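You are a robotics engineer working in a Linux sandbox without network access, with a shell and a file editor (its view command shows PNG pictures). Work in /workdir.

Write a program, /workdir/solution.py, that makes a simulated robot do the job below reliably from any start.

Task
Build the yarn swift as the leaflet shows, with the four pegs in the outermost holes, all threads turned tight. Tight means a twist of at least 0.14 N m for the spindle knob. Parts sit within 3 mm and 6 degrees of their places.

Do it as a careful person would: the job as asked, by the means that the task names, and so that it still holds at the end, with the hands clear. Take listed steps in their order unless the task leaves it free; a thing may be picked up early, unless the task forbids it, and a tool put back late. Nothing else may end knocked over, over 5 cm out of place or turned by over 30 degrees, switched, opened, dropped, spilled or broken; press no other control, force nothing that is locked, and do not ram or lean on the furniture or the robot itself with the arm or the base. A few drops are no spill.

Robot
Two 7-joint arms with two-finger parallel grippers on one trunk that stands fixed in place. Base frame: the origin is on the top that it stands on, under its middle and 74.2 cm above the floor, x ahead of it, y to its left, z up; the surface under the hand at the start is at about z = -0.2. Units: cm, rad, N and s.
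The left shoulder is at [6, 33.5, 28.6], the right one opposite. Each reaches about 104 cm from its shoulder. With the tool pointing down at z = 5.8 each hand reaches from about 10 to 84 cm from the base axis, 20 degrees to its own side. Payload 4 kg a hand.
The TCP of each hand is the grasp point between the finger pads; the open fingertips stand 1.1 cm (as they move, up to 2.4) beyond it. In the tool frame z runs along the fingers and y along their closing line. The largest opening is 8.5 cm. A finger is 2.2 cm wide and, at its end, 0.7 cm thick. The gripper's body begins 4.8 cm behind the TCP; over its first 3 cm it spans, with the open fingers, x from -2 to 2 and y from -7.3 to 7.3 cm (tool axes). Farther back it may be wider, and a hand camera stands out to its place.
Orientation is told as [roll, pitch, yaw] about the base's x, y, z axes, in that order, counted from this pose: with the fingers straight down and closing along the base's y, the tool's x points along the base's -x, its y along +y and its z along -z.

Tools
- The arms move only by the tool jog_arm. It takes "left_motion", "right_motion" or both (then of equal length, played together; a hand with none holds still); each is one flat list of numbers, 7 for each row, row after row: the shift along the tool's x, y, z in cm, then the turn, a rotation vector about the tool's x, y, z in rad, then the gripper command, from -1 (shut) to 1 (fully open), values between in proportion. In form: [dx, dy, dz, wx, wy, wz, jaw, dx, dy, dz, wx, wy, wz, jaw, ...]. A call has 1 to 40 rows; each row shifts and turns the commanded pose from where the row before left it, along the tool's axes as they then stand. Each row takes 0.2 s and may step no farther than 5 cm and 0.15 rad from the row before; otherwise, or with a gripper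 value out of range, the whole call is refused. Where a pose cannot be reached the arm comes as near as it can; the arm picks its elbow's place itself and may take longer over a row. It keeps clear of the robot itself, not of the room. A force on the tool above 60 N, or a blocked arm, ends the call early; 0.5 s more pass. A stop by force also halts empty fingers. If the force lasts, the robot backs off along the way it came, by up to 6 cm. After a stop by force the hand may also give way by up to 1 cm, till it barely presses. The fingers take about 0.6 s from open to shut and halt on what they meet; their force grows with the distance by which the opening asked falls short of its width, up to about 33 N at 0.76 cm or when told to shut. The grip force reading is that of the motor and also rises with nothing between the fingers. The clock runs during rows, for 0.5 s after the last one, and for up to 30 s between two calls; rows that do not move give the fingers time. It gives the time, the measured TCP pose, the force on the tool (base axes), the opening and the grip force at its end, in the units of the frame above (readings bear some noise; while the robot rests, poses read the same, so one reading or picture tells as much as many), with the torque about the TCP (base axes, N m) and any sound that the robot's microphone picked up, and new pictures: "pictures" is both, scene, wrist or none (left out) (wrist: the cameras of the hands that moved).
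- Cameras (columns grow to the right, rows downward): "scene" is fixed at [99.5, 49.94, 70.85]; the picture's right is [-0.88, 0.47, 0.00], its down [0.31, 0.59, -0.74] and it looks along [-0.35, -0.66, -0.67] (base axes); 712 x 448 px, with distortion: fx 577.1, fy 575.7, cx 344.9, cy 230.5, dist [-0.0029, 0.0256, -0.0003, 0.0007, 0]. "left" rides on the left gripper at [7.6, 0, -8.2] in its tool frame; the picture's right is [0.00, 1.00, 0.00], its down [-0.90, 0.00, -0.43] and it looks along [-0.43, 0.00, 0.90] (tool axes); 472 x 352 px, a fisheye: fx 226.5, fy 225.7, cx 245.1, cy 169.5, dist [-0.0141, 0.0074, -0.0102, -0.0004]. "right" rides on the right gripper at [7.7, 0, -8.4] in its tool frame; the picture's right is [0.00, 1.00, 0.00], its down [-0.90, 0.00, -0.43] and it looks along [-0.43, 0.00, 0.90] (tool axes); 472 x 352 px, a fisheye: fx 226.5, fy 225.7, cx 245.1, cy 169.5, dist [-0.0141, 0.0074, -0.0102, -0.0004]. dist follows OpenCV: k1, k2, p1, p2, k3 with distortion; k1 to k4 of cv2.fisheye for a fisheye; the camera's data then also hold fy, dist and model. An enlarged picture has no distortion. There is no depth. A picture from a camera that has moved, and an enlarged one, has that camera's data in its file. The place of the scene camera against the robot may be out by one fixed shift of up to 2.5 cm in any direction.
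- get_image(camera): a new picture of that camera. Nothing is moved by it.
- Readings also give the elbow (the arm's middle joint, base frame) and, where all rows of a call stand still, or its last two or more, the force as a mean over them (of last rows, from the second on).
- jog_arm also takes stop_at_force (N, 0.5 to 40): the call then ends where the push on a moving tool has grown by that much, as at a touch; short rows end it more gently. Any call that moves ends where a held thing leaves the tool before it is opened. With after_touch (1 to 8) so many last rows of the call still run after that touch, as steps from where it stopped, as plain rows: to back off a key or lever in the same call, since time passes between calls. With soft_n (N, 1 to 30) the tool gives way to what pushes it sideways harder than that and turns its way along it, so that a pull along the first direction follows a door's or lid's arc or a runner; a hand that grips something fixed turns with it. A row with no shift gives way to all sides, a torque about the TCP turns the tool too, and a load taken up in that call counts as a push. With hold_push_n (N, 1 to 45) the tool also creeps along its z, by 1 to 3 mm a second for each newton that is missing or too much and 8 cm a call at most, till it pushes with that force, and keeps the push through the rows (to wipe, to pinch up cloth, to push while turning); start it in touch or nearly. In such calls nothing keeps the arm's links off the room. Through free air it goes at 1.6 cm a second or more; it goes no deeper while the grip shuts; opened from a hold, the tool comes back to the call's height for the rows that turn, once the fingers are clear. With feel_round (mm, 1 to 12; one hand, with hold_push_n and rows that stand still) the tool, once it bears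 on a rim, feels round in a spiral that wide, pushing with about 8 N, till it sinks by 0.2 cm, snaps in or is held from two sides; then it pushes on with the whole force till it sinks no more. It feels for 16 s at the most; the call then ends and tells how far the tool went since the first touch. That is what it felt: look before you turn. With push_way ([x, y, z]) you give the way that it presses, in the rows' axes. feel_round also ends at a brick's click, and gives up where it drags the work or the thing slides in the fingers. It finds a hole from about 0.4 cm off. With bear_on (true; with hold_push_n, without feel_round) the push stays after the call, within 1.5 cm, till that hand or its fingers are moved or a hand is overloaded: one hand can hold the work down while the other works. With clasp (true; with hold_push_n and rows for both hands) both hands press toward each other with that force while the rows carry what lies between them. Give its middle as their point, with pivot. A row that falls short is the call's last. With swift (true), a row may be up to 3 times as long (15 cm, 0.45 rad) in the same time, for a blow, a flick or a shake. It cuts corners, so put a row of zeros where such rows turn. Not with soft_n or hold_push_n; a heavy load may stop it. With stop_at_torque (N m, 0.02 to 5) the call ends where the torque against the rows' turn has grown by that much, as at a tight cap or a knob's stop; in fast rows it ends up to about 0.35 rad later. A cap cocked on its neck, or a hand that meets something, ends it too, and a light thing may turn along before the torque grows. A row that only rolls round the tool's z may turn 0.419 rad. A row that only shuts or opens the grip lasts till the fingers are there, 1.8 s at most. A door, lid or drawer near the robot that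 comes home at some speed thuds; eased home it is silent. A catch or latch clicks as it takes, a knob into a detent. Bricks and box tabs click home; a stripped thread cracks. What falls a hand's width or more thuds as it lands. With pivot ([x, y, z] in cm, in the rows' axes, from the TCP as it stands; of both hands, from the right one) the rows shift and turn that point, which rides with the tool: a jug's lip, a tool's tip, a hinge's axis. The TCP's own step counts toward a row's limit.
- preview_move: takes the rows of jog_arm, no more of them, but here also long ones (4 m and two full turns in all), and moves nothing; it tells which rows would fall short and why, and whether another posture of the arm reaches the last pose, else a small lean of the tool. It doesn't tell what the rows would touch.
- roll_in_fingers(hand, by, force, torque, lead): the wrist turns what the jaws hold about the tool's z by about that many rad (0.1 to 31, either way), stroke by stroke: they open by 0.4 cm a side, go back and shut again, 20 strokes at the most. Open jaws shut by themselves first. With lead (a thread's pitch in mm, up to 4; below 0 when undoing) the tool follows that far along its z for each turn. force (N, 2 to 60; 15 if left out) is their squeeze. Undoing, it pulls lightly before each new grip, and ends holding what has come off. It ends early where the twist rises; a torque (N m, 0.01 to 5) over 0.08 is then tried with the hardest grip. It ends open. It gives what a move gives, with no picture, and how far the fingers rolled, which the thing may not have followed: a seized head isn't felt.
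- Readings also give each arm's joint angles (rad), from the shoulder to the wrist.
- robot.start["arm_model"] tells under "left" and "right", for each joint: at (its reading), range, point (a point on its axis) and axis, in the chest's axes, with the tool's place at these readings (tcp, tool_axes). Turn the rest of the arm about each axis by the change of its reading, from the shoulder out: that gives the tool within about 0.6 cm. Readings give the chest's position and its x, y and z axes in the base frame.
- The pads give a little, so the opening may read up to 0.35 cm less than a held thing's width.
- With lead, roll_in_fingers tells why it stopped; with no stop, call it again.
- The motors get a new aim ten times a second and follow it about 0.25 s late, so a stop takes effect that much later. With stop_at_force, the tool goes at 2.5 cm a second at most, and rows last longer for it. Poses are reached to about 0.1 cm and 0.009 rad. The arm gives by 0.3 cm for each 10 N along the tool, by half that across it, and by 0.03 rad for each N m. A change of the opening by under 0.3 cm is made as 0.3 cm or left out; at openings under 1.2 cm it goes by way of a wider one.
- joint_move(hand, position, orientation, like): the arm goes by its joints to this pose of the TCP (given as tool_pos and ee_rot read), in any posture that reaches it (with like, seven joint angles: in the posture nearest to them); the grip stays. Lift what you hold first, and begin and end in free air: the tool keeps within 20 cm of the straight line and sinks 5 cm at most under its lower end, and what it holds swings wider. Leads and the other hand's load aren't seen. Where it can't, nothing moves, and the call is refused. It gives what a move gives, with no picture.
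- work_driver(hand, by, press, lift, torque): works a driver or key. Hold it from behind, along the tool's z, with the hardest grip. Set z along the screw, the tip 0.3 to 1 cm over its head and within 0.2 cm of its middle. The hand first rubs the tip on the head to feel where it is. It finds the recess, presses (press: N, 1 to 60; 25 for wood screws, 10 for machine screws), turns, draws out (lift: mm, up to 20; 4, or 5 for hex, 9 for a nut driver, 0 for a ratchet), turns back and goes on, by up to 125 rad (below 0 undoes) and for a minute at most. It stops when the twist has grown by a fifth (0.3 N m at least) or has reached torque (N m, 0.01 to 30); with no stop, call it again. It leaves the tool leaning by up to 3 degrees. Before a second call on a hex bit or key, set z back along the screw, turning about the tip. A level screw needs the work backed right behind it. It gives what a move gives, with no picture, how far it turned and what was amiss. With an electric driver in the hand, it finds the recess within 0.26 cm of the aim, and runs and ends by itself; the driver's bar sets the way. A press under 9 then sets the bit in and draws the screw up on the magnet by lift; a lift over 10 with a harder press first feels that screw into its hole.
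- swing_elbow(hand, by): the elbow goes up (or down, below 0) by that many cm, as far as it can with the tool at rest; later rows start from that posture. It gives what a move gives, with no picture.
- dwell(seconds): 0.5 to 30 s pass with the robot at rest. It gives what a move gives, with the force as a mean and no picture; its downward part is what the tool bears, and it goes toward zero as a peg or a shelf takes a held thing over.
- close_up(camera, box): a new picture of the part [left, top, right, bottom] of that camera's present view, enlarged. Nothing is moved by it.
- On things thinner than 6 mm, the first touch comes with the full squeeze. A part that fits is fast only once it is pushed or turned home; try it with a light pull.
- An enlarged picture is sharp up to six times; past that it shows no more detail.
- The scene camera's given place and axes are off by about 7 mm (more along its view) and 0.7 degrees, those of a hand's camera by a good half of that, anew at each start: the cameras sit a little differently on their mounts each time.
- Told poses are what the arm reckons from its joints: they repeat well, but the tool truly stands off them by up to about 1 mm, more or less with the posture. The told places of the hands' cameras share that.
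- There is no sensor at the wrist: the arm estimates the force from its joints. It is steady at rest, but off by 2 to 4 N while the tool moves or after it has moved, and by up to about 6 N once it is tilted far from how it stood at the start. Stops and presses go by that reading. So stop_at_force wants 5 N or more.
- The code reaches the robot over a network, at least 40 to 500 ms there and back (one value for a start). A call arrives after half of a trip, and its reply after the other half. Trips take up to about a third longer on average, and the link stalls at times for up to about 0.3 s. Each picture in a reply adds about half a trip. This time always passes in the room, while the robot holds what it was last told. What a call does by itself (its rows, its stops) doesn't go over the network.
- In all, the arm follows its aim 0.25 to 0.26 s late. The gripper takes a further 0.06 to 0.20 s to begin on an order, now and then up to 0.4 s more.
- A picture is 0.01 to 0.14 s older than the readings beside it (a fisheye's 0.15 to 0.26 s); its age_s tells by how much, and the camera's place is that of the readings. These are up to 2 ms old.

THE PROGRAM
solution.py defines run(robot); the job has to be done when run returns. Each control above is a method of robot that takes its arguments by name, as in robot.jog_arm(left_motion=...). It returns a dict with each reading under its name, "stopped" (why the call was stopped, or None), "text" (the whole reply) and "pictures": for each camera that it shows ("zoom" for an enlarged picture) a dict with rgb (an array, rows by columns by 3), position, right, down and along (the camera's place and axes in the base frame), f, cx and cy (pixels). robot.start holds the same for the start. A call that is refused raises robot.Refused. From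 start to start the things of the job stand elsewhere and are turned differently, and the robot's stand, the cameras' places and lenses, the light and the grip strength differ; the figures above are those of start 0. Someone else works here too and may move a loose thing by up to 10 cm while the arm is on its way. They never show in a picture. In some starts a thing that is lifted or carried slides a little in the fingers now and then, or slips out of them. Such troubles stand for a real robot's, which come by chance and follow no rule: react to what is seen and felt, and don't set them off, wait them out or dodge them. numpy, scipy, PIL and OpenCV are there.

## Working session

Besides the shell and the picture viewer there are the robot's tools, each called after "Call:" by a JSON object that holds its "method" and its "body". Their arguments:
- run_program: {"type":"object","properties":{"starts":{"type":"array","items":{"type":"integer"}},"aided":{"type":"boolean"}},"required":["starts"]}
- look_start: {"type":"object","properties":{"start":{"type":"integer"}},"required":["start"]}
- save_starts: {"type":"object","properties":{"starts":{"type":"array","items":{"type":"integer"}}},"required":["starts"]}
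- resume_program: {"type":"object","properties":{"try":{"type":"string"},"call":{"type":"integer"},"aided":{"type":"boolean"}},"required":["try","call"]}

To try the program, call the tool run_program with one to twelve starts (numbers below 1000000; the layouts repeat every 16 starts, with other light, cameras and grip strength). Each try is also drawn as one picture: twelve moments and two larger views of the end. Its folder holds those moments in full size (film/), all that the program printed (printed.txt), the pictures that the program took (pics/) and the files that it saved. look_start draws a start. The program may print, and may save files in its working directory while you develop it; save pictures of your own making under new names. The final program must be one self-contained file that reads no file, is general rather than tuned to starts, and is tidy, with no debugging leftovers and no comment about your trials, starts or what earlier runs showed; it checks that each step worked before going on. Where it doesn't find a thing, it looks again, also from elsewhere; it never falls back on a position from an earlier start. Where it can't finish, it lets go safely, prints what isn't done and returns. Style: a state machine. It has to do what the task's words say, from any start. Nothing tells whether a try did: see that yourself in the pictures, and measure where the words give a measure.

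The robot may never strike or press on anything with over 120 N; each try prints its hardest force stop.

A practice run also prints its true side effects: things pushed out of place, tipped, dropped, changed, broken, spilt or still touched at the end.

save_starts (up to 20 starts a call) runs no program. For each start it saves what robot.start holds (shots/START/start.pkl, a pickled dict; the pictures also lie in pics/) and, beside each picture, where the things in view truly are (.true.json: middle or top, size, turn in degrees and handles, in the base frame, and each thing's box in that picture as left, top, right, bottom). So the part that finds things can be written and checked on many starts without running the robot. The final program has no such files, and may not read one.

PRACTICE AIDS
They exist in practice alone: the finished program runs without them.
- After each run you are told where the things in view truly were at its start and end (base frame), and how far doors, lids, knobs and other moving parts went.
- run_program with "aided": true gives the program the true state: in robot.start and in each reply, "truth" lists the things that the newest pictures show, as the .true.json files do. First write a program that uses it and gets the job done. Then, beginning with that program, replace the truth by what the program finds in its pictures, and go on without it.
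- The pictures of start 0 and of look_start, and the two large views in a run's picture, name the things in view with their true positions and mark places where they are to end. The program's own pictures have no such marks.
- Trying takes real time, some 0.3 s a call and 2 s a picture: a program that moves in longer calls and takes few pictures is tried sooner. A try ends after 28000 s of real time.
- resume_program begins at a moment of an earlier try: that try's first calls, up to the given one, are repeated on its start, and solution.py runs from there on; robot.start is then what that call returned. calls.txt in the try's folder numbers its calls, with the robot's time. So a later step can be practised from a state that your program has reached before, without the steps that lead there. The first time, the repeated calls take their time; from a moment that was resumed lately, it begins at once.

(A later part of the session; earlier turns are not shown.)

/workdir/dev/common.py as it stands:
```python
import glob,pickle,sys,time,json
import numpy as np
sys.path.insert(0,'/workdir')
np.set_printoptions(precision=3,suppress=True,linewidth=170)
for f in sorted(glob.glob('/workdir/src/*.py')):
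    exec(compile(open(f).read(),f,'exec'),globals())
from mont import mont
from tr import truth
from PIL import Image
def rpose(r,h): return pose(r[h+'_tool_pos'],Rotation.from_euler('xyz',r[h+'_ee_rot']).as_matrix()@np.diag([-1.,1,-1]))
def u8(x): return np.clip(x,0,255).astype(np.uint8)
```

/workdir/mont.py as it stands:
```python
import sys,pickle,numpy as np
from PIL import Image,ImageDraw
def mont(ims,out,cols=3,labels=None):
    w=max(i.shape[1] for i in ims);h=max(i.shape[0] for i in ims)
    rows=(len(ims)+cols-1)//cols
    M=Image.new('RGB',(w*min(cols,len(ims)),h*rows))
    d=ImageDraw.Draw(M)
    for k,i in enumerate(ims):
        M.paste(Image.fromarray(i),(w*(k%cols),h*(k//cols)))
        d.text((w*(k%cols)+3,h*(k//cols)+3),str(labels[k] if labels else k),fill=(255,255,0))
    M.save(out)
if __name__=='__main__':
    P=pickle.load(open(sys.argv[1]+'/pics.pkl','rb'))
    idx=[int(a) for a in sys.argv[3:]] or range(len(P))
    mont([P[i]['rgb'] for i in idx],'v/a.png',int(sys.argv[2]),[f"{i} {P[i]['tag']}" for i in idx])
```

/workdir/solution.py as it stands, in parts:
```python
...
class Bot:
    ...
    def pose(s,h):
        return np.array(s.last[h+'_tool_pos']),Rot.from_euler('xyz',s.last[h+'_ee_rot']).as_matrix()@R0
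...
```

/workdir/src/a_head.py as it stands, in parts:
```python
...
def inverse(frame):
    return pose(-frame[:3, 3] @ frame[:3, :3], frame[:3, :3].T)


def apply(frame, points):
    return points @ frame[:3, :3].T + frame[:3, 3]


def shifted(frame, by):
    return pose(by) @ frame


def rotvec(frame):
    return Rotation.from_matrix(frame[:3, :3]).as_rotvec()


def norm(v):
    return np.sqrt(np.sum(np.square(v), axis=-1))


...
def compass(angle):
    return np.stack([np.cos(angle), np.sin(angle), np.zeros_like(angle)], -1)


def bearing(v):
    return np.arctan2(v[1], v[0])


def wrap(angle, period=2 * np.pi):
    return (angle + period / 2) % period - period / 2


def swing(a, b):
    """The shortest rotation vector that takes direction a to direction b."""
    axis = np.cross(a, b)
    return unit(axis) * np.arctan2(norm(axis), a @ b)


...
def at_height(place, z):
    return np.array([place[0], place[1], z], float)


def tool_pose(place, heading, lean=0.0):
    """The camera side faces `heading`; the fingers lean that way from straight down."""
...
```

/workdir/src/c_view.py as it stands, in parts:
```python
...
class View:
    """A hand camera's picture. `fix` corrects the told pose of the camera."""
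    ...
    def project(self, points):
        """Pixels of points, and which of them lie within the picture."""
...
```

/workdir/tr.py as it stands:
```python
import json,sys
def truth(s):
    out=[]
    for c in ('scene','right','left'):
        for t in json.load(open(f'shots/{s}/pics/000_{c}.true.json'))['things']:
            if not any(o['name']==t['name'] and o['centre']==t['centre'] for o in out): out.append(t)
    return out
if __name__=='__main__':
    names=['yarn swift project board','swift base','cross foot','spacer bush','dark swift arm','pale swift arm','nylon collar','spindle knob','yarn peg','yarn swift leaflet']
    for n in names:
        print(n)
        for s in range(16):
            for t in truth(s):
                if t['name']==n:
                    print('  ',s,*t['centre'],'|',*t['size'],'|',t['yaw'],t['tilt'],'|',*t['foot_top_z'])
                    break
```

```bash
cd /workdir && python3 -c "
import pickle
for r in ('003','007','008','012'):
    P=pickle.load(open(f'runs/{r}_start14/pics.pkl','rb'))
    print(r,[(i,p['cam'][0],p['tag'][:12],'z' if p['box'] else '') for i,p in enumerate(P)])
print({k:v for k,v in P[1].items() if k not in('rgb','truth')})
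"
```

```text
003 [(0, 'r', '', ''), (1, 'r', '', 'z'), (2, 'r', '', 'z'), (3, 'r', '', 'z'), (4, 'r', '', ''), (5, 'r', '', 'z'), (6, 'r', '', ''), (7, 'r', '', ''), (8, 's', '', 'z')]
007 [(0, 'l', '', ''), (1, 'r', 'pre', ''), (2, 'r', 'pre', 'z'), (3, 'r', 'gripped', 'z'), (4, 'l', '', 'z'), (5, 'r', 'above', ''), (6, 'r', 'above', 'z'), (7, 'l', '', 'z'), (8, 'r', 'seated', ''), (9, 'l', '', 'z'), (10, 'r', 'after', ''), (11, 'r', 'tip', 'z'), (12, 'r', 'pre', ''), (13, 'r', 'pre', 'z'), (14, 'r', 'gripped', 'z'), (15, 'l', '', 'z'), (16, 'r', 'above', ''), (17, 'r', 'above', 'z'), (18, 'l', '', 'z'), (19, 'r', 'seated', ''), (20, 'l', '', 'z'), (21, 'r', 'after', ''), (22, 'r', 'tip', 'z'), (23, 'r', 'pre', ''), (24, 'r', 'pre', 'z'), (25, 'r', 'gripped', 'z'), (26, 'l', '', 'z'), (27, 'r', 'above', ''), (28, 'r', 'above', 'z'), (29, 'l', '', 'z'), (30, 'r', 'seated', ''), (31, 'l', '', 'z'), (32, 'r', 'after', ''), (33, 'r', 'tip', 'z'), (34, 'r', 'pre', ''), (35, 'r', 'pre', 'z'), (36, 'r', 'gripped', 'z'), (37, 'l', '', 'z'), (38, 'r', 'above', ''), (39, 'r', 'above', 'z'), (40, 'l', '', 'z'), (41, 'r', 'seated', ''), (42, 'l', '', 'z'), (43, 'r', 'after', ''), (44, 'r', 'tip', 'z'), (45, 'r', 'pre', ''), (46, 'r', 'pre', 'z'), (47, 'r', 'gripped', 'z'), (48, 'l', '', 'z'), (49, 'r', 'above', ''), (50, 'r', 'above', 'z'), (51, 'l', '', 'z'), (52, 'r', 'seated', ''), (53, 'l', '', 'z'), (54, 'r', 'after', ''), (55, 'r', 'tip', 'z'), (56, 'r', 'pre', ''), (57, 'r', 'pre', 'z'), (58, 'r', 'gripped', 'z'), (59, 'l', '', 'z'), (60, 'r', 'above', ''), (61, 'r', 'above', 'z'), (62, 'l', '', 'z')]
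008 [(0, 'r', 'gripped', 'z'), (1, 'r', 'over', ''), (2, 'r', 'above', 'z'), (3, 'r', 'seated', ''), (4, 'r', 'after', ''), (5, 'r', 'tip', 'z'), (6, 'r', 'gripped', 'z'), (7, 'r', 'over', ''), (8, 'r', 'above', 'z'), (9, 'r', 'seated', ''), (10, 'r', 'after', ''), (11, 'r', 'tip', 'z'), (12, 'r', 'gripped', 'z'), (13, 'r', 'over', ''), (14, 'r', 'above', 'z'), (15, 'r', 'seated', ''), (16, 'r', 'after', ''), (17, 'r', 'tip', 'z'), (18, 'r', 'gripped', 'z'), (19, 'r', 'over', ''), (20, 'r', 'above', 'z'), (21, 'r', 'seated', ''), (22, 'r', 'after', ''), (23, 'r', 'tip', 'z'), (24, 'r', 'gripped', 'z'), (25, 'r', 'over', ''), (26, 'r', 'above', 'z'), (27, 'r', 'seated', ''), (28, 'r', 'after', ''), (29, 'r', 'tip', 'z'), (30, 'r', 'gripped', 'z'), (31, 'r', '', ''), (32, 'r', 'gripped', 'z'), (33, 'r', 'over', ''), (34, 'r', 'above', 'z'), (35, 'r', 'seated', '')]
012 [(0, 'l', '', ''), (1, 'l', 'hole', 'z'), (2, 'l', 'peg', 'z'), (3, 'l', 'held', ''), (4, 'l', 'held', 'z'), (5, 's', '', ''), (6, 's', '', 'z'), (7, 'l', 'over', 'z'), (8, 'l', 'in', 'z'), (9, 'l', '', ''), (10, 'l', 'hole', 'z'), (11, 'l', 'peg', 'z'), (12, 'l', 'held', ''), (13, 'l', 'held', 'z'), (14, 's', '', ''), (15, 's', '', 'z'), (16, 'l', 'over', 'z'), (17, 'l', 'in', 'z'), (18, 'l', '', '')]
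{'position': array([66.64, 14.21, 20.53]), 'right': array([ 0.0021,  1.    , -0.0021]), 'down': array([ 0.9032, -0.001 ,  0.4291]), 'along': array([ 0.4291, -0.0028, -0.9032]), 'f': 991.5, 'cx': 246.3, 'cy': 424.8, 'age_s': 0.17, 'cam': 'left', 'tag': 'hole', 'box': [193, 80, 293, 180], 'pose': (array([74.2 , 14.14, 12.08]), array([[-0.999996  ,  0.00199599, -0.00200399],
       [ 0.00199999,  0.99999601, -0.00199599],
       [ 0.002     , -0.00199999, -0.999996  ]])), 'text': '4.38 times; it has an f, cx and cy of its own', 'keys': ['stopped', 'text', '4.38 times; it has an f, cx and cy of its own', 'truth', 'pictures']}
```

```bash
cd /workdir && python3 -c "
import pickle
from mont import mont
A=pickle.load(open('runs/007_start14/pics.pkl','rb'));B=pickle.load(open('runs/008_start14/pics.pkl','rb'));C=pickle.load(open('runs/012_start14/pics.pkl','rb'))
L=[A[1],A[2],A[13],A[24],A[46],A[57],B[5],B[23],B[29],C[1],C[2],C[4]]
mont([p['rgb'] for p in L],'v/a.png',4)
"
```

```text
(no output)
```

View /workdir/v/a.png

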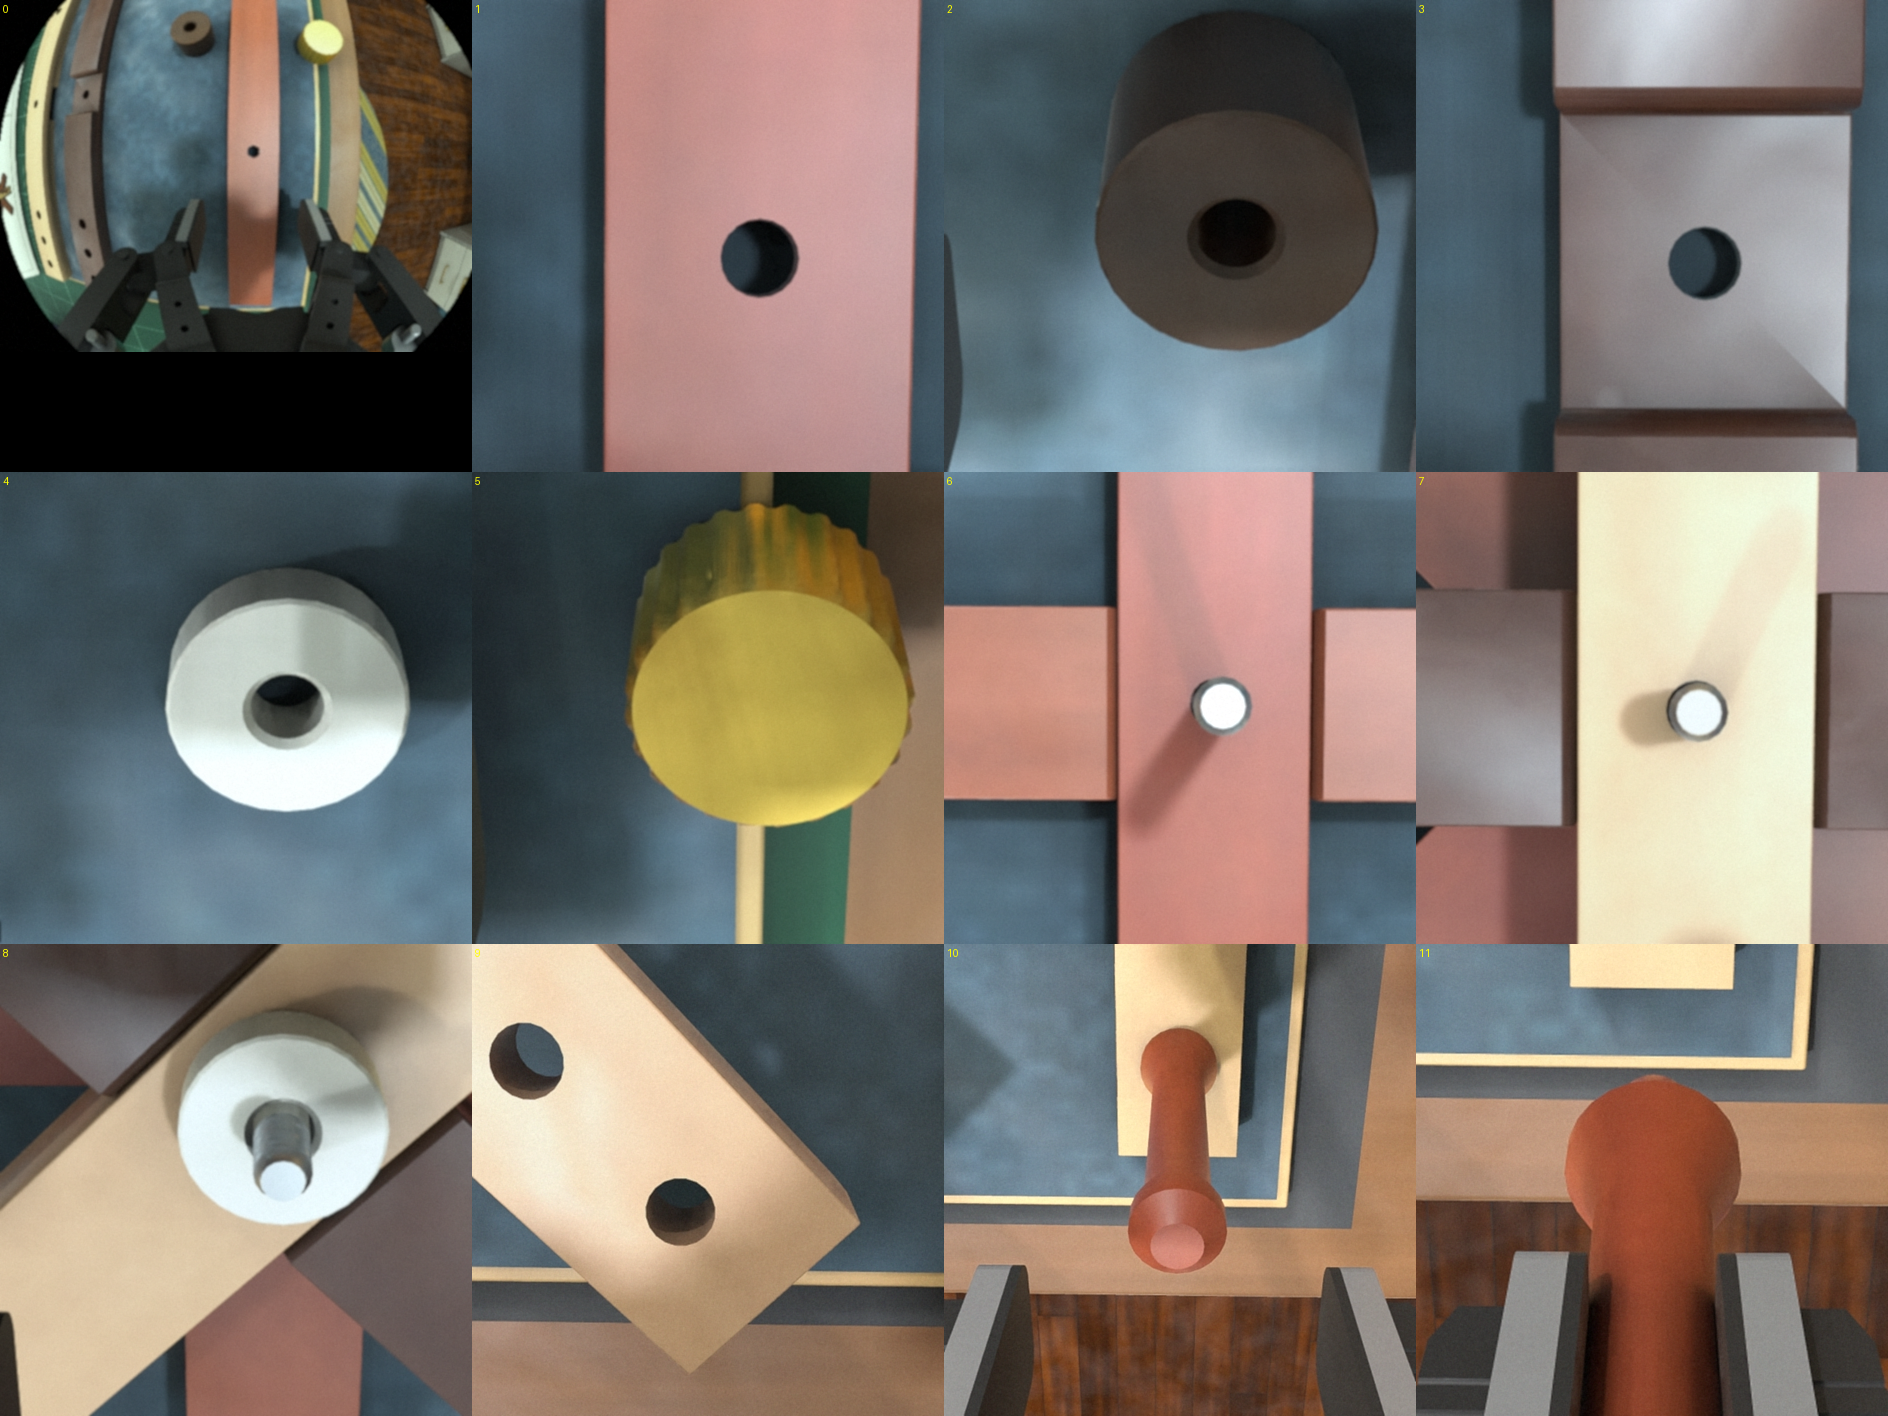

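```bash
cd /workdir && cat > src/e_arm.py <<'EOF'
# ---------------------------------------------------------------- arms

WIDE_OPEN = 8.5
WRIST = 31.0
REACH = 71.5


def split(tool):
    """A tool's attitude as the heading of its camera side and a swing from straight down."""
    lean = swing(-Z, tool[:3, 2])
    return bearing(pose(turn=-lean)[:3, :3] @ tool[:3, 0]), lean


def blend(a, b, share):
    step = inverse(a) @ b
    return a @ pose(share * step[:3, 3], share * rotvec(step))


class Arm:
    """One arm with its gripper and camera. `aim` is the commanded pose, `tool` the read one."""

    def __init__(self, robot, side):
        self.robot, self.side = robot, side
        self.sign = 1 if side == "left" else -1
        start = robot.start
        self.shoulder = np.add(start["arm_model"][side]["point"][1], start["chest position"])
        self.opening, self.fix = WIDE_OPEN, np.eye(4)
        self.read(start)
        self.aim = self.tool
        self.first_view = self.view_of(start["pictures"][side])
        self.mount = inverse(self.tool) @ self.first_view.told

    def read(self, reply):
        reading = lambda name: np.array(reply[f"{self.side}_{name}"])
        turn = Rotation.from_euler("xyz", reading("ee_rot")).as_matrix() @ np.diag([-1, 1, -1])
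        self.tool = pose(reading("tool_pos"), turn)
        self.gap, self.force = float(reading("finger_gap")), reading("force")
        self.moment, self.roll = reading("moment"), -self.sign * reading("joint angles")[6]
        return reply

    def twist(self, tool):
        """About the last joint's angle; it is zero with the camera away from the shoulder."""
        wrist = apply(tool, -WRIST * Z) - self.shoulder
        return wrap(split(tool)[0] - bearing(wrist))

    def strain(self, tool):
        """How awkward a pose is for this arm; infinite where it is out of reach."""
        wrist = apply(tool, -WRIST * Z) - self.shoulder
        stretch, twist = norm(wrist), abs(self.twist(tool))
        if not 30 < stretch < REACH or twist > 2.6:
            return np.inf
        slope = np.arcsin(wrist[2] / stretch) - np.arccos((stretch ** 2 - 785) / (62.9 * stretch))
        forearm = np.cos(slope) * compass(bearing(wrist)) + np.sin(slope) * Z
        bend = np.arccos(forearm @ tool[:3, 2])
        if bend > 1.95:
            return np.inf
        return 0.1 * twist ** 2 + max(stretch - 66, 0) / 10 + 3 * max(0.5 - bend, 0)

    def route(self, start, goals, step=4.5):
        """Poses a row apart that lead through the goals, without winding the wrist over its stop."""
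        poses, twist = [start], self.twist(start)
        if start is self.aim:
            twist = self.roll + wrap(twist - self.roll)
        for goal in goals:
            origin = poses[-1]
            (heading, lean), (last_heading, last_lean) = split(origin), split(goal)
            turn = self.twist(goal) - twist
            twist += turn
            turn += wrap(last_heading - heading - turn)
            shift = goal[:3, 3] - origin[:3, 3]
            rows = int(max(norm(shift) / step, np.hypot(turn, norm(last_lean - lean)) / 0.14)) + 1
            while True:
                leg = [pose(origin[:3, 3] + k * shift, lean + k * (last_lean - lean))
                       @ tool_pose((0, 0, 0), heading + k * turn) for k in np.linspace(0, 1, rows + 1)]
                if max(norm(rotvec(inverse(a) @ b)) for a, b in zip(leg, leg[1:])) < 0.149:
                    break
                rows += 1
            poses += leg[1:]
        return poses[1:]

    def move(self, *goals, step=4.5, opening=None, rest=0, **options):
        """Go through the goals. Returns why the robot stopped early, or None."""
        poses = self.route(self.aim, goals, step)
        poses += [poses[-1] if poses else self.aim] * rest
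        return self.follow(poses or [self.aim], opening, **options)

    def follow(self, poses, opening=None, **options):
        if opening is not None:
            self.opening = np.clip(opening, 0, WIDE_OPEN)
        for first in range(0, len(poses), 40):
            path = [self.aim] + poses[first:first + 40]
            steps = [inverse(a) @ b for a, b in zip(path, path[1:])]
            rows = [[*s[:3, 3], *rotvec(s), 2 * self.opening / WIDE_OPEN - 1] for s in steps]
            motion = {f"{self.side}_motion": np.round(rows, 6).ravel().tolist()}
            stopped = self.read(self.robot.jog_arm(**motion, **options))["stopped"]
            if stopped:
                self.aim = self.tool
                return stopped
            self.aim = blend(path[-1], self.tool, 0.3)
            if norm(path[-1][:3, 3] - self.tool[:3, 3]) > 1.5:
                self.aim = self.tool
                return "the arm fell short"
        return None

    def view_of(self, picture):
        return View(picture, self.fix, self.tool, self.gap)

    def look(self):
        return self.view_of(self.robot.get_image(camera=self.side)["pictures"][self.side])

    def close_up(self, points, margin):
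        """An enlarged picture that takes in the points and a margin (cm) round them."""
        eye = self.tool @ self.mount @ self.fix
        points = np.reshape(points, (-1, 3))
        pixels, _ = self.first_view.project(apply(self.first_view.pose @ inverse(eye), points))
        size = np.array(self.first_view.rgb.shape[1::-1])
        rim = margin * self.first_view.focal[0] / norm(points - eye[:3, 3]).min()
        half = np.clip(np.ptp(pixels, axis=0).max() / 2 + rim, 40, 140)
        middle = np.clip((pixels.min(0) + pixels.max(0)) / 2, half, size - half)
        box = np.r_[middle - half, middle + half].astype(int).tolist()
        return self.view_of(self.robot.close_up(camera=self.side, box=box)["pictures"]["zoom"])

    def viewpoint(self, point, distance, twist, lean):
        """A tool pose from which the camera looks at the point, drawn in until it is in reach."""
        tool = tool_pose(point, bearing(point - self.shoulder) + twist, lean)
        tool = shifted(tool, point - apply(tool @ self.mount, distance * Z))
        for _ in range(40):
            wrist = apply(tool, -WRIST * Z) - self.shoulder
            if norm(wrist) < REACH - 2:
                break
            tool = shifted(tool, -compass(bearing(wrist)))
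        return tool

    def rest_pose(self):
        return tool_pose(self.shoulder + (42, 14 * self.sign, 4), -0.6 * self.sign)


EOF
cat > dev/tail.py <<'EOF'


# ---- dev only
import pickle as _pk, time as _tm, traceback as _tb
np.set_printoptions(precision=3, suppress=True, linewidth=200)
class _Logged:
    def __init__(s, robot):
        s._r = robot; s.start = robot.start; s.Refused = robot.Refused; s.log = []; s.tag=''
    def __getstate__(s): return {}
    def __setstate__(s, d): pass
    def __getattr__(s, name):
        if name.startswith('_'): raise AttributeError(name)
        f = getattr(s._r, name)
        def call(**kw):
            r = f(**kw); s.log.append((name, kw, r, s.tag)); return r
        return call
_run = run
def run(robot):
    L = _Logged(robot); t = _tm.time()
    try: _run(L)
    finally:
        _pk.dump((L.start, L.log), open('log.pkl', 'wb'))
        print('real', round(_tm.time() - t), 'cpu', round(_tm.process_time()), 'calls', len(L.log), 'from', round(t) % 10000)
EOF
cat > build.sh <<'EOF'
#!/bin/bash
# build.sh            final file
# build.sh dev [x.py] with logging (and an experiment that replaces run)
cd /workdir
cat src/*.py > solution.py
if [ "$1" = dev ]; then shift; cat "$@" dev/tail.py >> solution.py; else sed -i '/# dev$/d' solution.py; fi
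python3 -m py_compile solution.py && wc -l solution.py
EOF
chmod +x build.sh
cat > dev/e6.py <<'EOF'
def things(t): return t['things'] if isinstance(t,dict) else t
def run(robot):
    T=things(robot.start['truth'])
    get=lambda n:[t for t in T if t['name']==n]
    b=get('yarn swift project board')[0]
    B=pose(at_height(b['centre'],get('swift base')[0]['foot_top_z'][0]),Z*np.radians(b['yaw']))
    L,R=Arm(robot,'left'),Arm(robot,'right')
    full=abs(b['centre'][1]-FULL)<.06
    for arm,mid in ((L,20),(R,-18)):
        if arm is L: R.move(R.rest_pose())
        way=np.sign(arm.roll)
        for tw,lean,d in ((1.9,.4,28),(1.,-.15,21),(0,.6,21),(-1.,-.15,21),(-1.9,.4,28)):
            p=apply(B,X*(mid+(10*np.sign(tw*way) if d>25 else 0)))
            g=arm.viewpoint(p,d,tw*way,lean)
            st=arm.move(g,rest=1)
            robot.tag='survey'; arm.look()
            print(arm.side,st,'strain',arm.strain(g),'err',arm.tool[:3,3]-g[:3,3],rotvec(inverse(g)@arm.tool),arm.twist(g),robot.log[-2][2][arm.side+'_joint angles'],robot.log[-2][2]['time_s'])
        if full:
            names=('swift base','yarn peg') if arm is L else ('spacer bush','nylon collar','spindle knob','cross foot','dark swift arm','pale swift arm')
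            for n in names:
                t=sorted(get(n),key=lambda t:-t['centre'][0])[0]; c=np.array(t['centre']); a=compass(np.radians(t['yaw']))
                spots=[(c,3.)]
                if 'dark' in n: spots+=[(c+14.5*a,5.5),(c-14.5*a,5.5)]
                if 'peg' in n: spots=[(c,5.5)]
                if 'base' in n: spots=[(c,4.5)]
                for p,m in spots:
                    way=np.sign(arm.roll)
                    for tw,lean in ((1.4,-.15),(0,.4),(-1.4,-.15)):
                        tall=n in('swift base','yarn peg')
                        g=arm.viewpoint(p,22 if tall else 19,tw*way,-.4 if tall and lean<0 else lean)
                        up=lambda f:shifted(f,Z*max(0,18-f[2,3]))
                        st=arm.move(up(arm.aim),up(g),g,rest=1)
                        robot.tag=n; arm.close_up(p,m)
                        print(n,st,arm.strain(g),arm.tool[:3,3]-g[:3,3])
        arm.move(shifted(arm.aim,10*Z),arm.rest_pose())
    if full:
        print(robot.preview_move(right_motion=[0,0,3,0,0,0,1]))
        print(robot.preview_move(right_motion=[0,0,3,0,0,0,1,60,0,0,0,0,0,1]))
        # the left camera looks at the right hand
        L.move(tool_pose((52,8,26),-np.pi/2,1.5),rest=1)
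        for h,gap in ((np.pi/2,8.5),(np.pi/2,5),(np.pi/2,1.5),(0,5),(-np.pi/2,3.3)):
            print(R.move(tool_pose((52,-17,20),h,0),opening=gap,rest=4))
            robot.tag='hand'; L.close_up(R.tool[:3,3]+7*Z,12)
EOF
python3 -c "
from tr import truth
for s in range(16): print(s,[t['centre']+t['size'] for t in truth(s) if 'project' in t['name']][0])"
```

```text
0 [57.8, -12.2, 1.2, 80.1, 32.2, 2.9]
1 [56.4, -1.7, 0.7, 77.3, 31.1, 2.8]
2 [58.8, 5.3, 0.6, 77.4, 31.1, 2.8]
3 [59.7, 7.7, 0.5, 77.0, 31.0, 2.8]
4 [56.4, 6.6, 1.1, 78.4, 31.6, 2.9]
5 [58.9, 9.4, 0.9, 79.9, 32.2, 2.9]
6 [58.4, -0.4, 0.6, 79.0, 31.8, 2.9]
7 [56.8, -7.5, 1.1, 76.5, 30.8, 2.8]
8 [60.1, 1.7, 0.5, 76.4, 30.7, 2.8]
9 [49.3, -6.4, 1.3, 80.2, 32.3, 2.9]
10 [58.4, -2.3, 0.7, 76.8, 30.9, 2.8]
11 [56.1, -4.0, 0.7, 79.2, 31.9, 2.9]
12 [56.0, 10.2, 0.9, 76.9, 31.0, 2.8]
13 [57.5, 2.0, 0.9, 76.3, 30.7, 2.8]
14 [57.8, -12.3, 1.2, 77.3, 31.1, 2.8]
15 [56.5, 5.9, 0.9, 81.4, 32.7, 3.0]
```

```bash
cd /workdir && sed -i 's/FULL/-2.3/' dev/e6.py && ./build.sh dev dev/e6.py
```

```text
377 solution.py
```

Call:
{"method": "run_program", "body": {"starts": [10,0,9,12], "aided": true}}

```text
start 10: the program ran to its end; ended at 162 s after 96 calls; force stops 0; side effects: none; picture: runs/014_start10/film.png
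truly, at the start (base frame, cm): cross foot middle [67.4, -26.7, 1.2], turned 87.0 degrees; spacer bush middle [70.0, -3.7, 1.6], turned -48.0 degrees; dark swift arm middle [51.7, -17.7, 1.2], turned 89.0 degrees; pale swift arm middle [46.2, -20.3, 1.2], turned 87.0 degrees; nylon collar middle [61.5, -21.0, 0.7], turned -95.0 degrees; yarn peg middle [70.1, 32.0, 5.9], turned 87.0 degrees; yarn peg middle [63.6, 32.3, 5.9], turned 87.0 degrees; yarn peg middle [57.1, 32.7, 5.9], turned 87.0 degrees; yarn peg middle [50.5, 33.0, 5.9], turned 87.0 degrees; spindle knob middle [61.1, -30.0, 1.3], turned -79.0 degrees; yarn swift leaflet middle [27.9, -21.3, 11.6], turned 92.0 degrees; swift base middle [59.2, 11.8, 4.5], turned 87.0 degrees; yarn swift project board middle [58.4, -2.3, 0.7], turned 87.0 degrees; duster middle [43.9, 54.6, 0.8], its own corners [[49.5, 52.2, 0.5], [49.4, 60.4, -0.6], [35.5, 48.4, -0.6], [40.3, 41.0, -0.5]], 32% lying open
truly, at the end (base frame, cm): cross foot middle [67.4, -26.7, 1.2], turned 87.0 degrees; spacer bush middle [66.9, 3.6, 1.6], turned -46.0 degrees; dark swift arm middle [51.7, -17.7, 1.2], turned 89.0 degrees; pale swift arm middle [46.2, -20.3, 1.2], turned 87.0 degrees; nylon collar middle [61.5, -21.0, 0.7], turned -95.0 degrees; yarn peg middle [70.1, 32.0, 5.9], turned 87.0 degrees; yarn peg middle [63.6, 32.3, 5.9], turned 87.0 degrees; yarn peg middle [57.1, 32.7, 5.9], turned 87.0 degrees; yarn peg middle [50.5, 33.0, 5.9], turned 87.0 degrees; spindle knob middle [61.1, -30.0, 1.3], turned -79.0 degrees; swift base middle [59.2, 11.8, 4.5], turned 87.0 degrees; yarn swift project board middle [58.4, -2.3, 0.7], turned 87.0 degrees; yarn swift leaflet middle [27.9, -21.3, 11.6], turned 92.0 degrees
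tures': {}}
{'stopped': None, 'text': 'right hand would fall short: row 2 (row 2: joint 4 at its end (1 is at the shoulder); short by 30.7 cm and 0.0 rad; no clear posture reaches the last pose from here)', 'right hand would fall short': 'row 2 (row 2: joint 4 at its end (1 is at the shoulder); short by 30.7 cm and 0.0 rad; no clear posture reaches the last pose from here)', 'truth': [{'name': 'cross foot', 'centre': [67.4, -26.7, 1.2], 'size': [24.3, 3.4, 1.9], 'yaw': 87.0, 'tilt': 0, 'foot_top_z': [0.2, 2.1]}, {'name': 'spacer bush', 'centre': [66.9, 3.6, 1.6], 'size': [3.0, 2.8, 2.6], 'yaw': -46.0, 'tilt': 0, 'foot_top_z': [0.2, 2.9]}, {'name': 'dark swift arm', 'centre': [51.7, -17.7, 1.2], 'size': [37.4, 3.4, 1.9], 'yaw': 89.0, 'tilt': 0, 'foot_top_z': [0.2, 2.1]}, {'name': 'pale swift arm', 'centre': [46.2, -20.3, 1.2], 'size': [37.4, 3.4, 1.9], 'yaw': 87.0, 'tilt': 0, 'foot_top_z': [0.2, 2.1]}, {'name': 'nylon collar', 'centre': [61.5, -21.0, 0.7], 'size': [2.8, 2.7, 0.9], 'yaw': -95.0, 'tilt': 0, 'foot_top_z': [0.2, 1.2]}, {'name': 'yarn peg', 'centre': [70.1, 32.0, 5.9], 'size': [2.1, 2.1, 10.5], 'yaw': 87.0, 'tilt': 0, 'foot_top_z': [0.6, 11.1]}, {'name': 'yarn peg', 'centre': [63.6, 32.3, 5.9], 'size': [2.1, 2.1, 10.5], 'yaw': 87.0, 'tilt': 0, 'foot_top_z': [0.6, 11.1]}, {'name': 'yarn peg', 'centre': [57.1, 32.7, 5.9], 'size': [2.1, 2.1, 10.5], 'yaw': 87.0, 'tilt': 0, 'foot_top_z': [0.6, 11.1]}, {'name': 'yarn peg', 'centre': [50.5, 33.0, 5.9], 'size': [2.1, 2.1, 10.5], 'yaw': 87.0, 'tilt': 0, 'foot_top_z': [0.6, 11.1]}, {'name': 'spindle knob', 'centre': [61.1, -30.0, 1.3], 'size': [3.2, 3.2, 2.1], 'yaw': -79.0, 'tilt': 0, 'foot_top_z': [0.2, 2.3]}, {'name': 'duster', 'centre': [43.9, 54.6, 0.8], 'corners': [[31.0, 52.0, -0.5], [40.3, 41.0, -0.5], [51.7, 55.7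, 1.2], [48.4, 64.2, 1.4]], 'top_z': 5.5, 'own_corners': [[49.5, 52.2, 0.5], [49.4, 60.4, -0.6], [35.5, 48.4, -0.6], [40.3, 41.0, -0.5]], 'lies_open': 0.32}, {'name': 'purple band t-shirt', 'centre': [36.7, -60.7, 3.7], 'corners': [[25.3, -54.3, -0.4], [30.0, -69.4, 5.7], [47.8, -67.7, 0.5], [47.6, -49.0, -0.6]], 'top_z': 12.5, 'own_corners': [[49.7, -61.4, -0.3], [35.8, -63.1, -0.5], [47.6, -49.0, -0.6], [44.2, -67.5, -0.6]], 'lies_open': 0.13, 'neck': [24.0, -57.1, -0.2]}, {'name': 'yarn swift leaflet', 'centre': [27.9, -21.3, 11.6], 'size': [38.9, 17.9, 24.6], 'yaw': 92.0, 'tilt': 0, 'foot_top_z': [-0.7, 23.9]}], 'pictures': {}}
None
None
None
None
None
real 132 cpu 1 calls 96 from 334

start 0: the program ran to its end; ended at 40 s after 23 calls; force stops 0; side effects: none; picture: runs/014_start0/film.png
truly, at the start (base frame, cm): cross foot middle [76.2, -40.5, 1.6], turned 97.0 degrees; spacer bush middle [70.6, -10.2, 2.1], turned -25.0 degrees; dark swift arm middle [51.5, -20.7, 1.7], turned 90.0 degrees; pale swift arm middle [44.9, -25.6, 1.7], turned 94.0 degrees; nylon collar middle [68.0, -24.9, 1.2], turned -100.0 degrees; yarn peg middle [65.9, 24.7, 6.6], turned 93.0 degrees; yarn peg middle [59.1, 24.3, 6.6], turned 93.0 degrees; yarn peg middle [52.2, 23.9, 6.6], turned 93.0 degrees; yarn peg middle [45.4, 23.5, 6.6], turned 93.0 degrees; spindle knob middle [60.9, -38.3, 1.8], turned -6.0 degrees; yarn swift project board middle [57.8, -12.2, 1.2], turned 93.0 degrees; yarn swift leaflet middle [24.7, -30.4, 12.9], turned 85.0 degrees; swift base middle [56.9, 2.5, 5.2], turned 93.0 degrees; duster middle [36.9, 42.6, 1.3], its own corners [[42.8, 40.9, 1.0], [41.7, 49.1, -0.2], [29.2, 35.6, -0.2], [34.9, 28.7, 0.0]], 32% lying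 open
truly, at the end (base frame, cm): cross foot middle [76.2, -40.5, 1.6], turned 97.0 degrees; spacer bush middle [70.6, -10.2, 2.1], turned -25.0 degrees; dark swift arm middle [51.5, -20.7, 1.7], turned 90.0 degrees; pale swift arm middle [44.9, -25.6, 1.7], turned 94.0 degrees; nylon collar middle [68.0, -24.9, 1.2], turned -100.0 degrees; yarn peg middle [65.9, 24.7, 6.6], turned 93.0 degrees; yarn peg middle [59.1, 24.3, 6.6], turned 93.0 degrees; yarn peg middle [52.2, 23.9, 6.6], turned 93.0 degrees; yarn peg middle [45.4, 23.5, 6.6], turned 93.0 degrees; spindle knob middle [60.9, -38.3, 1.8], turned -6.0 degrees; duster middle [36.9, 42.6, 1.3], its own corners [[42.8, 40.9, 1.0], [41.7, 49.1, -0.2], [29.2, 35.6, -0.2], [34.9, 28.7, 0.0]], 32% lying open; yarn swift leaflet middle [24.7, -30.4, 12.9], turned 85.0 degrees; purple band t-shirt middle [42.9, -72.7, 4.1], its own corners (two of the hem, then the upper outer ends) [[55.9, -71.9, 0.2], [42.2, -75.2, -0.1], [52.4, -59.8, -0.1], [51.1, -78.6, -0.1]], the middle of its top edge [29.9, -70.6, 0.3], 13% lying open
left None strain 0.7424243246253741 err [-0.037 -0.049 -0.069] [-0.001 -0.001  0.003] -2.101716429961975 [0.25, 1.044, -0.51, 0.716, 0.066, 1.602, 1.95] 6.5
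left None strain 0.07972260154618264 err [0.019 0.009 0.036] [-0.005  0.004  0.002] -0.8928751399058137 [0.525, 0.895, -0.086, 1.114, 0.188, 1.239, 0.819] 9.2
left None strain 0.9768599179207771 err [-0.07  -0.021 -0.013] [ 0.003  0.001 -0.002] 0.0006510425336023751 [0.428, 0.541, -0.04, 2.182, -0.084, -0.182, 0.099] 11.9
left None strain 0.0798047945143216 err [-0.055 -0.034 -0.054] [ 0.002 -0.    -0.   ] 0.893335292677512 [0.468, 0.897, 0.248, 1.121, -0.319, 1.258, -0.716] 14.6
left None strain 0.455609972208447 err [-0.051 -0.009  0.001] [-0.002 -0.002 -0.001] 2.1345022188052347 [0.887, 0.86, 0.761, 1.199, -0.175, 1.382, -1.845] 17.2
right None strain 0.45405955359193106 err [-0.056  0.048  0.023] [ 0.004 -0.002 -0.002] 2.130867320111534 [-0.264, 0.909, -0.637, 1.086, 0.122, 1.419, 1.922] 24.8
right None strain 0.07925683307294389 err [-0.005 -0.084  0.077] [-0.003  0.003  0.001] 0.8902630682722039 [0.084, 0.808, -0.145, 1.314, 0.243, 1.129, 0.759] 27.5
right None strain 0.6971207258149944 err [0.021 0.    0.041] [-0.     0.     0.003] 0.001932792861143895 [0.024, 0.504, -0.023, 2.307, 0.005, -0.271, 0.012] 30.1
right None strain 0.07902565006800402 err [-0.031  0.022  0.027] [-0.002  0.004 -0.001] -0.8889637229268921 [0.019, 0.803, 0.143, 1.316, -0.234, 1.138, -0.74] 32.8
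right None strain 0.454974240241541 err [-0.021  0.019  0.043] [ 0.006 -0.004  0.001] -2.133012518110339 [0.394, 0.859, 0.641, 1.148, -0.099, 1.391, -1.904] 35.4
real 36 cpu 1 calls 23 from 335

start 9: the program ran to its end; ended at 46 s after 23 calls; force stops 0; side effects: none; picture: runs/014_start9/film.png
truly, at the start (base frame, cm): cross foot middle [80.2, -20.7, 1.8], turned -56.0 degrees; spacer bush middle [65.9, -17.2, 2.2], turned 13.0 degrees; dark swift arm middle [60.0, -23.3, 1.8], turned 135.0 degrees; pale swift arm middle [54.9, -28.5, 1.8], turned 135.0 degrees; nylon collar middle [55.9, 1.1, 1.3], turned -45.0 degrees; yarn peg middle [30.7, 26.6, 6.7], turned 135.0 degrees; yarn peg middle [25.9, 21.7, 6.7], turned 135.0 degrees; yarn peg middle [21.1, 16.8, 6.7], turned 135.0 degrees; yarn peg middle [16.2, 12.0, 6.7], turned 135.0 degrees; spindle knob middle [52.0, -7.6, 1.9], turned 18.0 degrees; yarn swift leaflet middle [36.3, -39.8, 12.5], turned 130.0 degrees; yarn swift project board middle [49.3, -6.4, 1.3], turned 135.0 degrees; swift base middle [38.9, 4.0, 5.3], turned 135.0 degrees
truly, at the end (base frame, cm): cross foot middle [80.2, -20.7, 1.8], turned -56.0 degrees; spacer bush middle [65.9, -17.2, 2.2], turned 13.0 degrees; dark swift arm middle [60.0, -23.3, 1.8], turned 135.0 degrees; pale swift arm middle [54.9, -28.5, 1.8], turned 135.0 degrees; nylon collar middle [55.9, 1.1, 1.3], turned -45.0 degrees; yarn peg middle [30.7, 26.6, 6.7], turned 135.0 degrees; yarn peg middle [25.9, 21.7, 6.7], turned 135.0 degrees; yarn peg middle [21.1, 16.8, 6.7], turned 135.0 degrees; yarn peg middle [16.2, 12.0, 6.7], turned 135.0 degrees; spindle knob middle [52.0, -7.6, 1.9], turned 18.0 degrees; yarn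 swift leaflet middle [36.3, -39.8, 12.5], turned 130.0 degrees; purple band t-shirt middle [78.4, -61.5, 4.2], its own corners (two of the hem, then the upper outer ends) [[87.7, -52.2, 0.3], [79.6, -63.7, 0.0], [77.0, -45.5, -0.1], [88.6, -60.4, -0.1]], the middle of its top edge [67.3, -68.5, 0.3], 13% lying open
left None strain 0.4621559217655242 err [ 0.009  0.002 -0.038] [-0.003 -0.001  0.   ] -2.149781202275069 [0.124, 0.81, -0.689, 1.323, 0.113, 1.306, 1.915] 6.6
left None strain 0.07257651299003386 err [ 0.012  0.048 -0.006] [ 0.002  0.003 -0.001] -0.8519184995645643 [0.698, 0.559, -0.23, 1.847, 0.3, 0.873, 0.611] 9.5
left the arm fell short strain inf err [ 0.712 -1.474  0.162] [ 0.007 -0.164  0.24 ] -0.0016076986314996766 [0.822, 0.316, 0.066, 2.531, -0.18, -0.143, 0.374] 13.0
left None strain 0.07243762127792493 err [ 0.066 -0.054 -0.026] [-0.001 -0.002 -0.004] 0.8511029390028266 [0.874, 0.571, 0.457, 1.857, -0.438, 0.925, -0.457] 16.3
left None strain 0.5229285142483941 err [0.029 0.012 0.062] [-0.006 -0.002 -0.005] 2.286763027181422 [1.862, 0.466, 1.068, 2.051, -0.051, 1.025, -1.983] 19.3
right None strain 0.4551828617945843 err [-0.012  0.065 -0.114] [ 0.     0.002 -0.   ] 2.1335014923701934 [-0.108, 0.894, -0.628, 1.115, 0.106, 1.401, 1.929] 27.5
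right None strain 0.08071190385406501 err [ 0.027 -0.009 -0.002] [-0.005 -0.003  0.001] 0.8983980401473781 [0.284, 0.918, -0.136, 1.073, 0.241, 1.258, 0.791] 30.6
right None strain 1.0140133038448143 err [-0.004 -0.077  0.058] [ 0.002  0.002 -0.003] -5.9831434775947656e-05 [0.206, 0.555, -0.031, 2.154, -0.012, -0.169, 0.038] 33.8
right None strain 0.08071955143777255 err [ 0.03  -0.    -0.092] [ 0.    -0.002  0.001] -0.8984406014744244 [0.227, 0.918, 0.197, 1.073, -0.284, 1.274, -0.749] 36.9
right None strain 0.7588063852449642 err [-0.047  0.043 -0.014] [ 0.005 -0.002 -0.003] -2.1000674364267633 [0.504, 1.031, 0.634, 0.752, -0.155, 1.592, -1.881] 40.2
real 110 cpu 1 calls 23 from 348

start 12: the program ran to its end; ended at 42 s after 23 calls; force stops 0; side effects: none; picture: runs/014_start12/film.png
truly, at the start (base frame, cm): cross foot middle [72.8, -4.4, 1.0], turned 91.0 degrees; spacer bush middle [70.8, 11.7, 1.8], turned 38.0 degrees; dark swift arm middle [65.3, 2.8, 1.4], turned 93.0 degrees; pale swift arm middle [45.0, -1.9, 1.4], turned 85.0 degrees; nylon collar middle [59.9, -8.4, 0.9], turned 32.0 degrees; yarn peg middle [65.4, 45.3, 6.1], turned 91.0 degrees; yarn peg middle [58.8, 45.2, 6.1], turned 91.0 degrees; yarn peg middle [52.2, 45.1, 6.1], turned 91.0 degrees; yarn peg middle [45.7, 45.0, 6.1], turned 91.0 degrees; spindle knob middle [53.0, -18.4, 1.5], turned -148.0 degrees; yarn swift leaflet middle [22.1, 0.6, 12.3], turned 73.0 degrees; swift base middle [55.8, 24.3, 4.8], turned 91.0 degrees; yarn swift project board middle [56.0, 10.2, 0.9], turned 91.0 degrees; duster middle [37.6, 66.0, 1.0], its own corners [[43.4, 64.0, 0.8], [42.8, 72.1, -0.4], [29.7, 59.3, -0.4], [35.0, 52.2, -0.2]], 32% lying open
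truly, at the end (base frame, cm): cross foot middle [72.8, -4.4, 1.0], turned 91.0 degrees; spacer bush middle [70.8, 11.7, 1.8], turned 38.0 degrees; dark swift arm middle [65.3, 2.8, 1.4], turned 93.0 degrees; pale swift arm middle [45.0, -1.9, 1.4], turned 85.0 degrees; nylon collar middle [59.9, -8.4, 0.9], turned 32.0 degrees; yarn peg middle [65.4, 45.3, 6.1], turned 91.0 degrees; yarn peg middle [58.8, 45.2, 6.1], turned 91.0 degrees; yarn peg middle [52.2, 45.1, 6.1], turned 91.0 degrees; yarn peg middle [45.7, 45.0, 6.1], turned 91.0 degrees; spindle knob middle [53.0, -18.4, 1.5], turned -148.0 degrees; purple band t-shirt middle [38.2, -49.5, 3.9], its own corners (two of the hem, then the upper outer ends) [[51.2, -49.4, 0.0], [37.4, -52.0, -0.3], [48.3, -37.1, -0.4], [46.2, -55.8, -0.4]], the middle of its top edge [25.3, -46.8, 0.0], 13% lying open; duster middle [37.6, 66.0, 1.0], its own corners [[43.4, 64.0, 0.8], [42.8, 72.1, -0.4], [29.7, 59.3, -0.4], [35.0, 52.2, -0.2]], 32% lying open; swift base middle [55.8, 24.3, 4.8], turned 91.0 degrees; folded purple t-shirt middle [54.4, -79.9, 2.5], turned 92.0 degrees
left None strain 0.46085995283050585 err [ 0.031  0.012 -0.026] [ 0.003  0.001 -0.003] 2.146764898237592 [0.326, 0.75, 0.426, 1.304, 0.075, 1.316, -2.044] 7.0
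left None strain 0.07741951330054549 err [0.006 0.008 0.048] [-0.003 -0.002  0.003] 0.8798835905990376 [-0.108, 0.75, -0.072, 1.435, -0.08, 1.052, -0.834] 9.7
left None strain inf err [-0.044 -0.02   0.008] [-0.001 -0.003 -0.002] -0.00037028825122042974 [0.147, 0.476, 0.138, 2.403, 0.23, -0.342, -0.22] 12.4
left None strain 0.07746149976447182 err [-0.078  0.018  0.008] [ 0.002 -0.002 -0.002] -0.880122149275155 [-0.035, 0.784, -0.372, 1.433, 0.417, 1.105, 0.599] 15.2
left None strain 0.4577714904926229 err [0.079 0.099 0.054] [ 0.004  0.003 -0.003] -2.139559511891695 [-0.384, 0.93, -0.878, 1.201, 0.286, 1.375, 1.799] 17.9
right None strain 0.7035894025173115 err [-0.079  0.065  0.005] [ 0.     0.001 -0.001] 2.107072262013731 [0.426, 1.002, 0.063, 0.731, -0.389, 1.63, 2.155] 25.6
right None strain 0.08008635228720584 err [-0.001  0.064  0.09 ] [-0.     0.    -0.001] 0.8949097847671901 [0.798, 0.911, 0.49, 1.166, -0.271, 1.223, 1.115] 28.3
right None strain 0.8664820977259814 err [-0.007 -0.019  0.008] [-0.002 -0.002 -0.001] -0.0004397519919954185 [0.152, 0.595, -0.414, 2.189, -0.771, -0.297, 0.857] 31.5
right None strain 0.08014131361350468 err [-0.005  0.01  -0.02 ] [ 0.005  0.003 -0.001] -0.8952168095690825 [0.695, 0.963, 0.744, 1.176, -0.707, 1.354, -0.473] 34.6
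right None strain 0.45672320960243235 err [0.071 0.077 0.015] [-0.001 -0.001 -0.003] -2.1371083491541376 [1.03, 1.045, 1.237, 1.192, -0.56, 1.492, -1.578] 37.3
real 37 cpu 1 calls 23 from 335
```

```bash
cd /workdir
cat >> dev/common.py <<'EOF'
def things(t): return t['things'] if isinstance(t,dict) else t
def load(run,fix=None):
    """views of a logged run"""
    start,log=pickle.load(open(glob.glob(f'/workdir/runs/{run}')[0]+'/log.pkl','rb'))
    out=[];last=start;tr=start.get('truth')
    for i,(name,kw,r,tag) in enumerate([('start',{},start,'start')]+log):
        if 'left_tool_pos' in r: last=r
        tr=r.get('truth',tr)
        for k,p in r.get('pictures',{}).items():
            h=kw['camera'] if k=='zoom' else k
            if h=='scene': continue
            v=View(p,fix[h] if fix else np.eye(4),rpose(last,h),last[h+'_finger_gap']); v.side=h; v.tag=tag; v.truth=tr and things(tr); v.call=i
            out.append(v)
    return out
EOF
grep -a -E "^\{'stopped" runs/014_start10/printed.txt | cut -c1-200
cat > dev/t2.py <<'EOF'
exec(open('/workdir/dev/common.py').read())
V=load('014_start10')
mont([u8(v.rgb) for v in V if v.tag=='hand']+[u8(v.rgb) for v in V if v.tag=='survey'][3:10],'v/a.png',4)
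EOF
python3 dev/t2.py
```

```text
{'stopped': None, 'text': 'every row is in reach', 'every row is in reach': '', 'truth': [{'name': 'cross foot', 'centre': [67.4, -26.7, 1.2], 'size': [24.3, 3.4, 1.9], 'yaw': 87.0, 'tilt': 0, 'foot_t
{'stopped': None, 'text': 'right hand would fall short: row 2 (row 2: joint 4 at its end (1 is at the shoulder); short by 30.7 cm and 0.0 rad; no clear posture reaches the last pose from here)', 'righ
```

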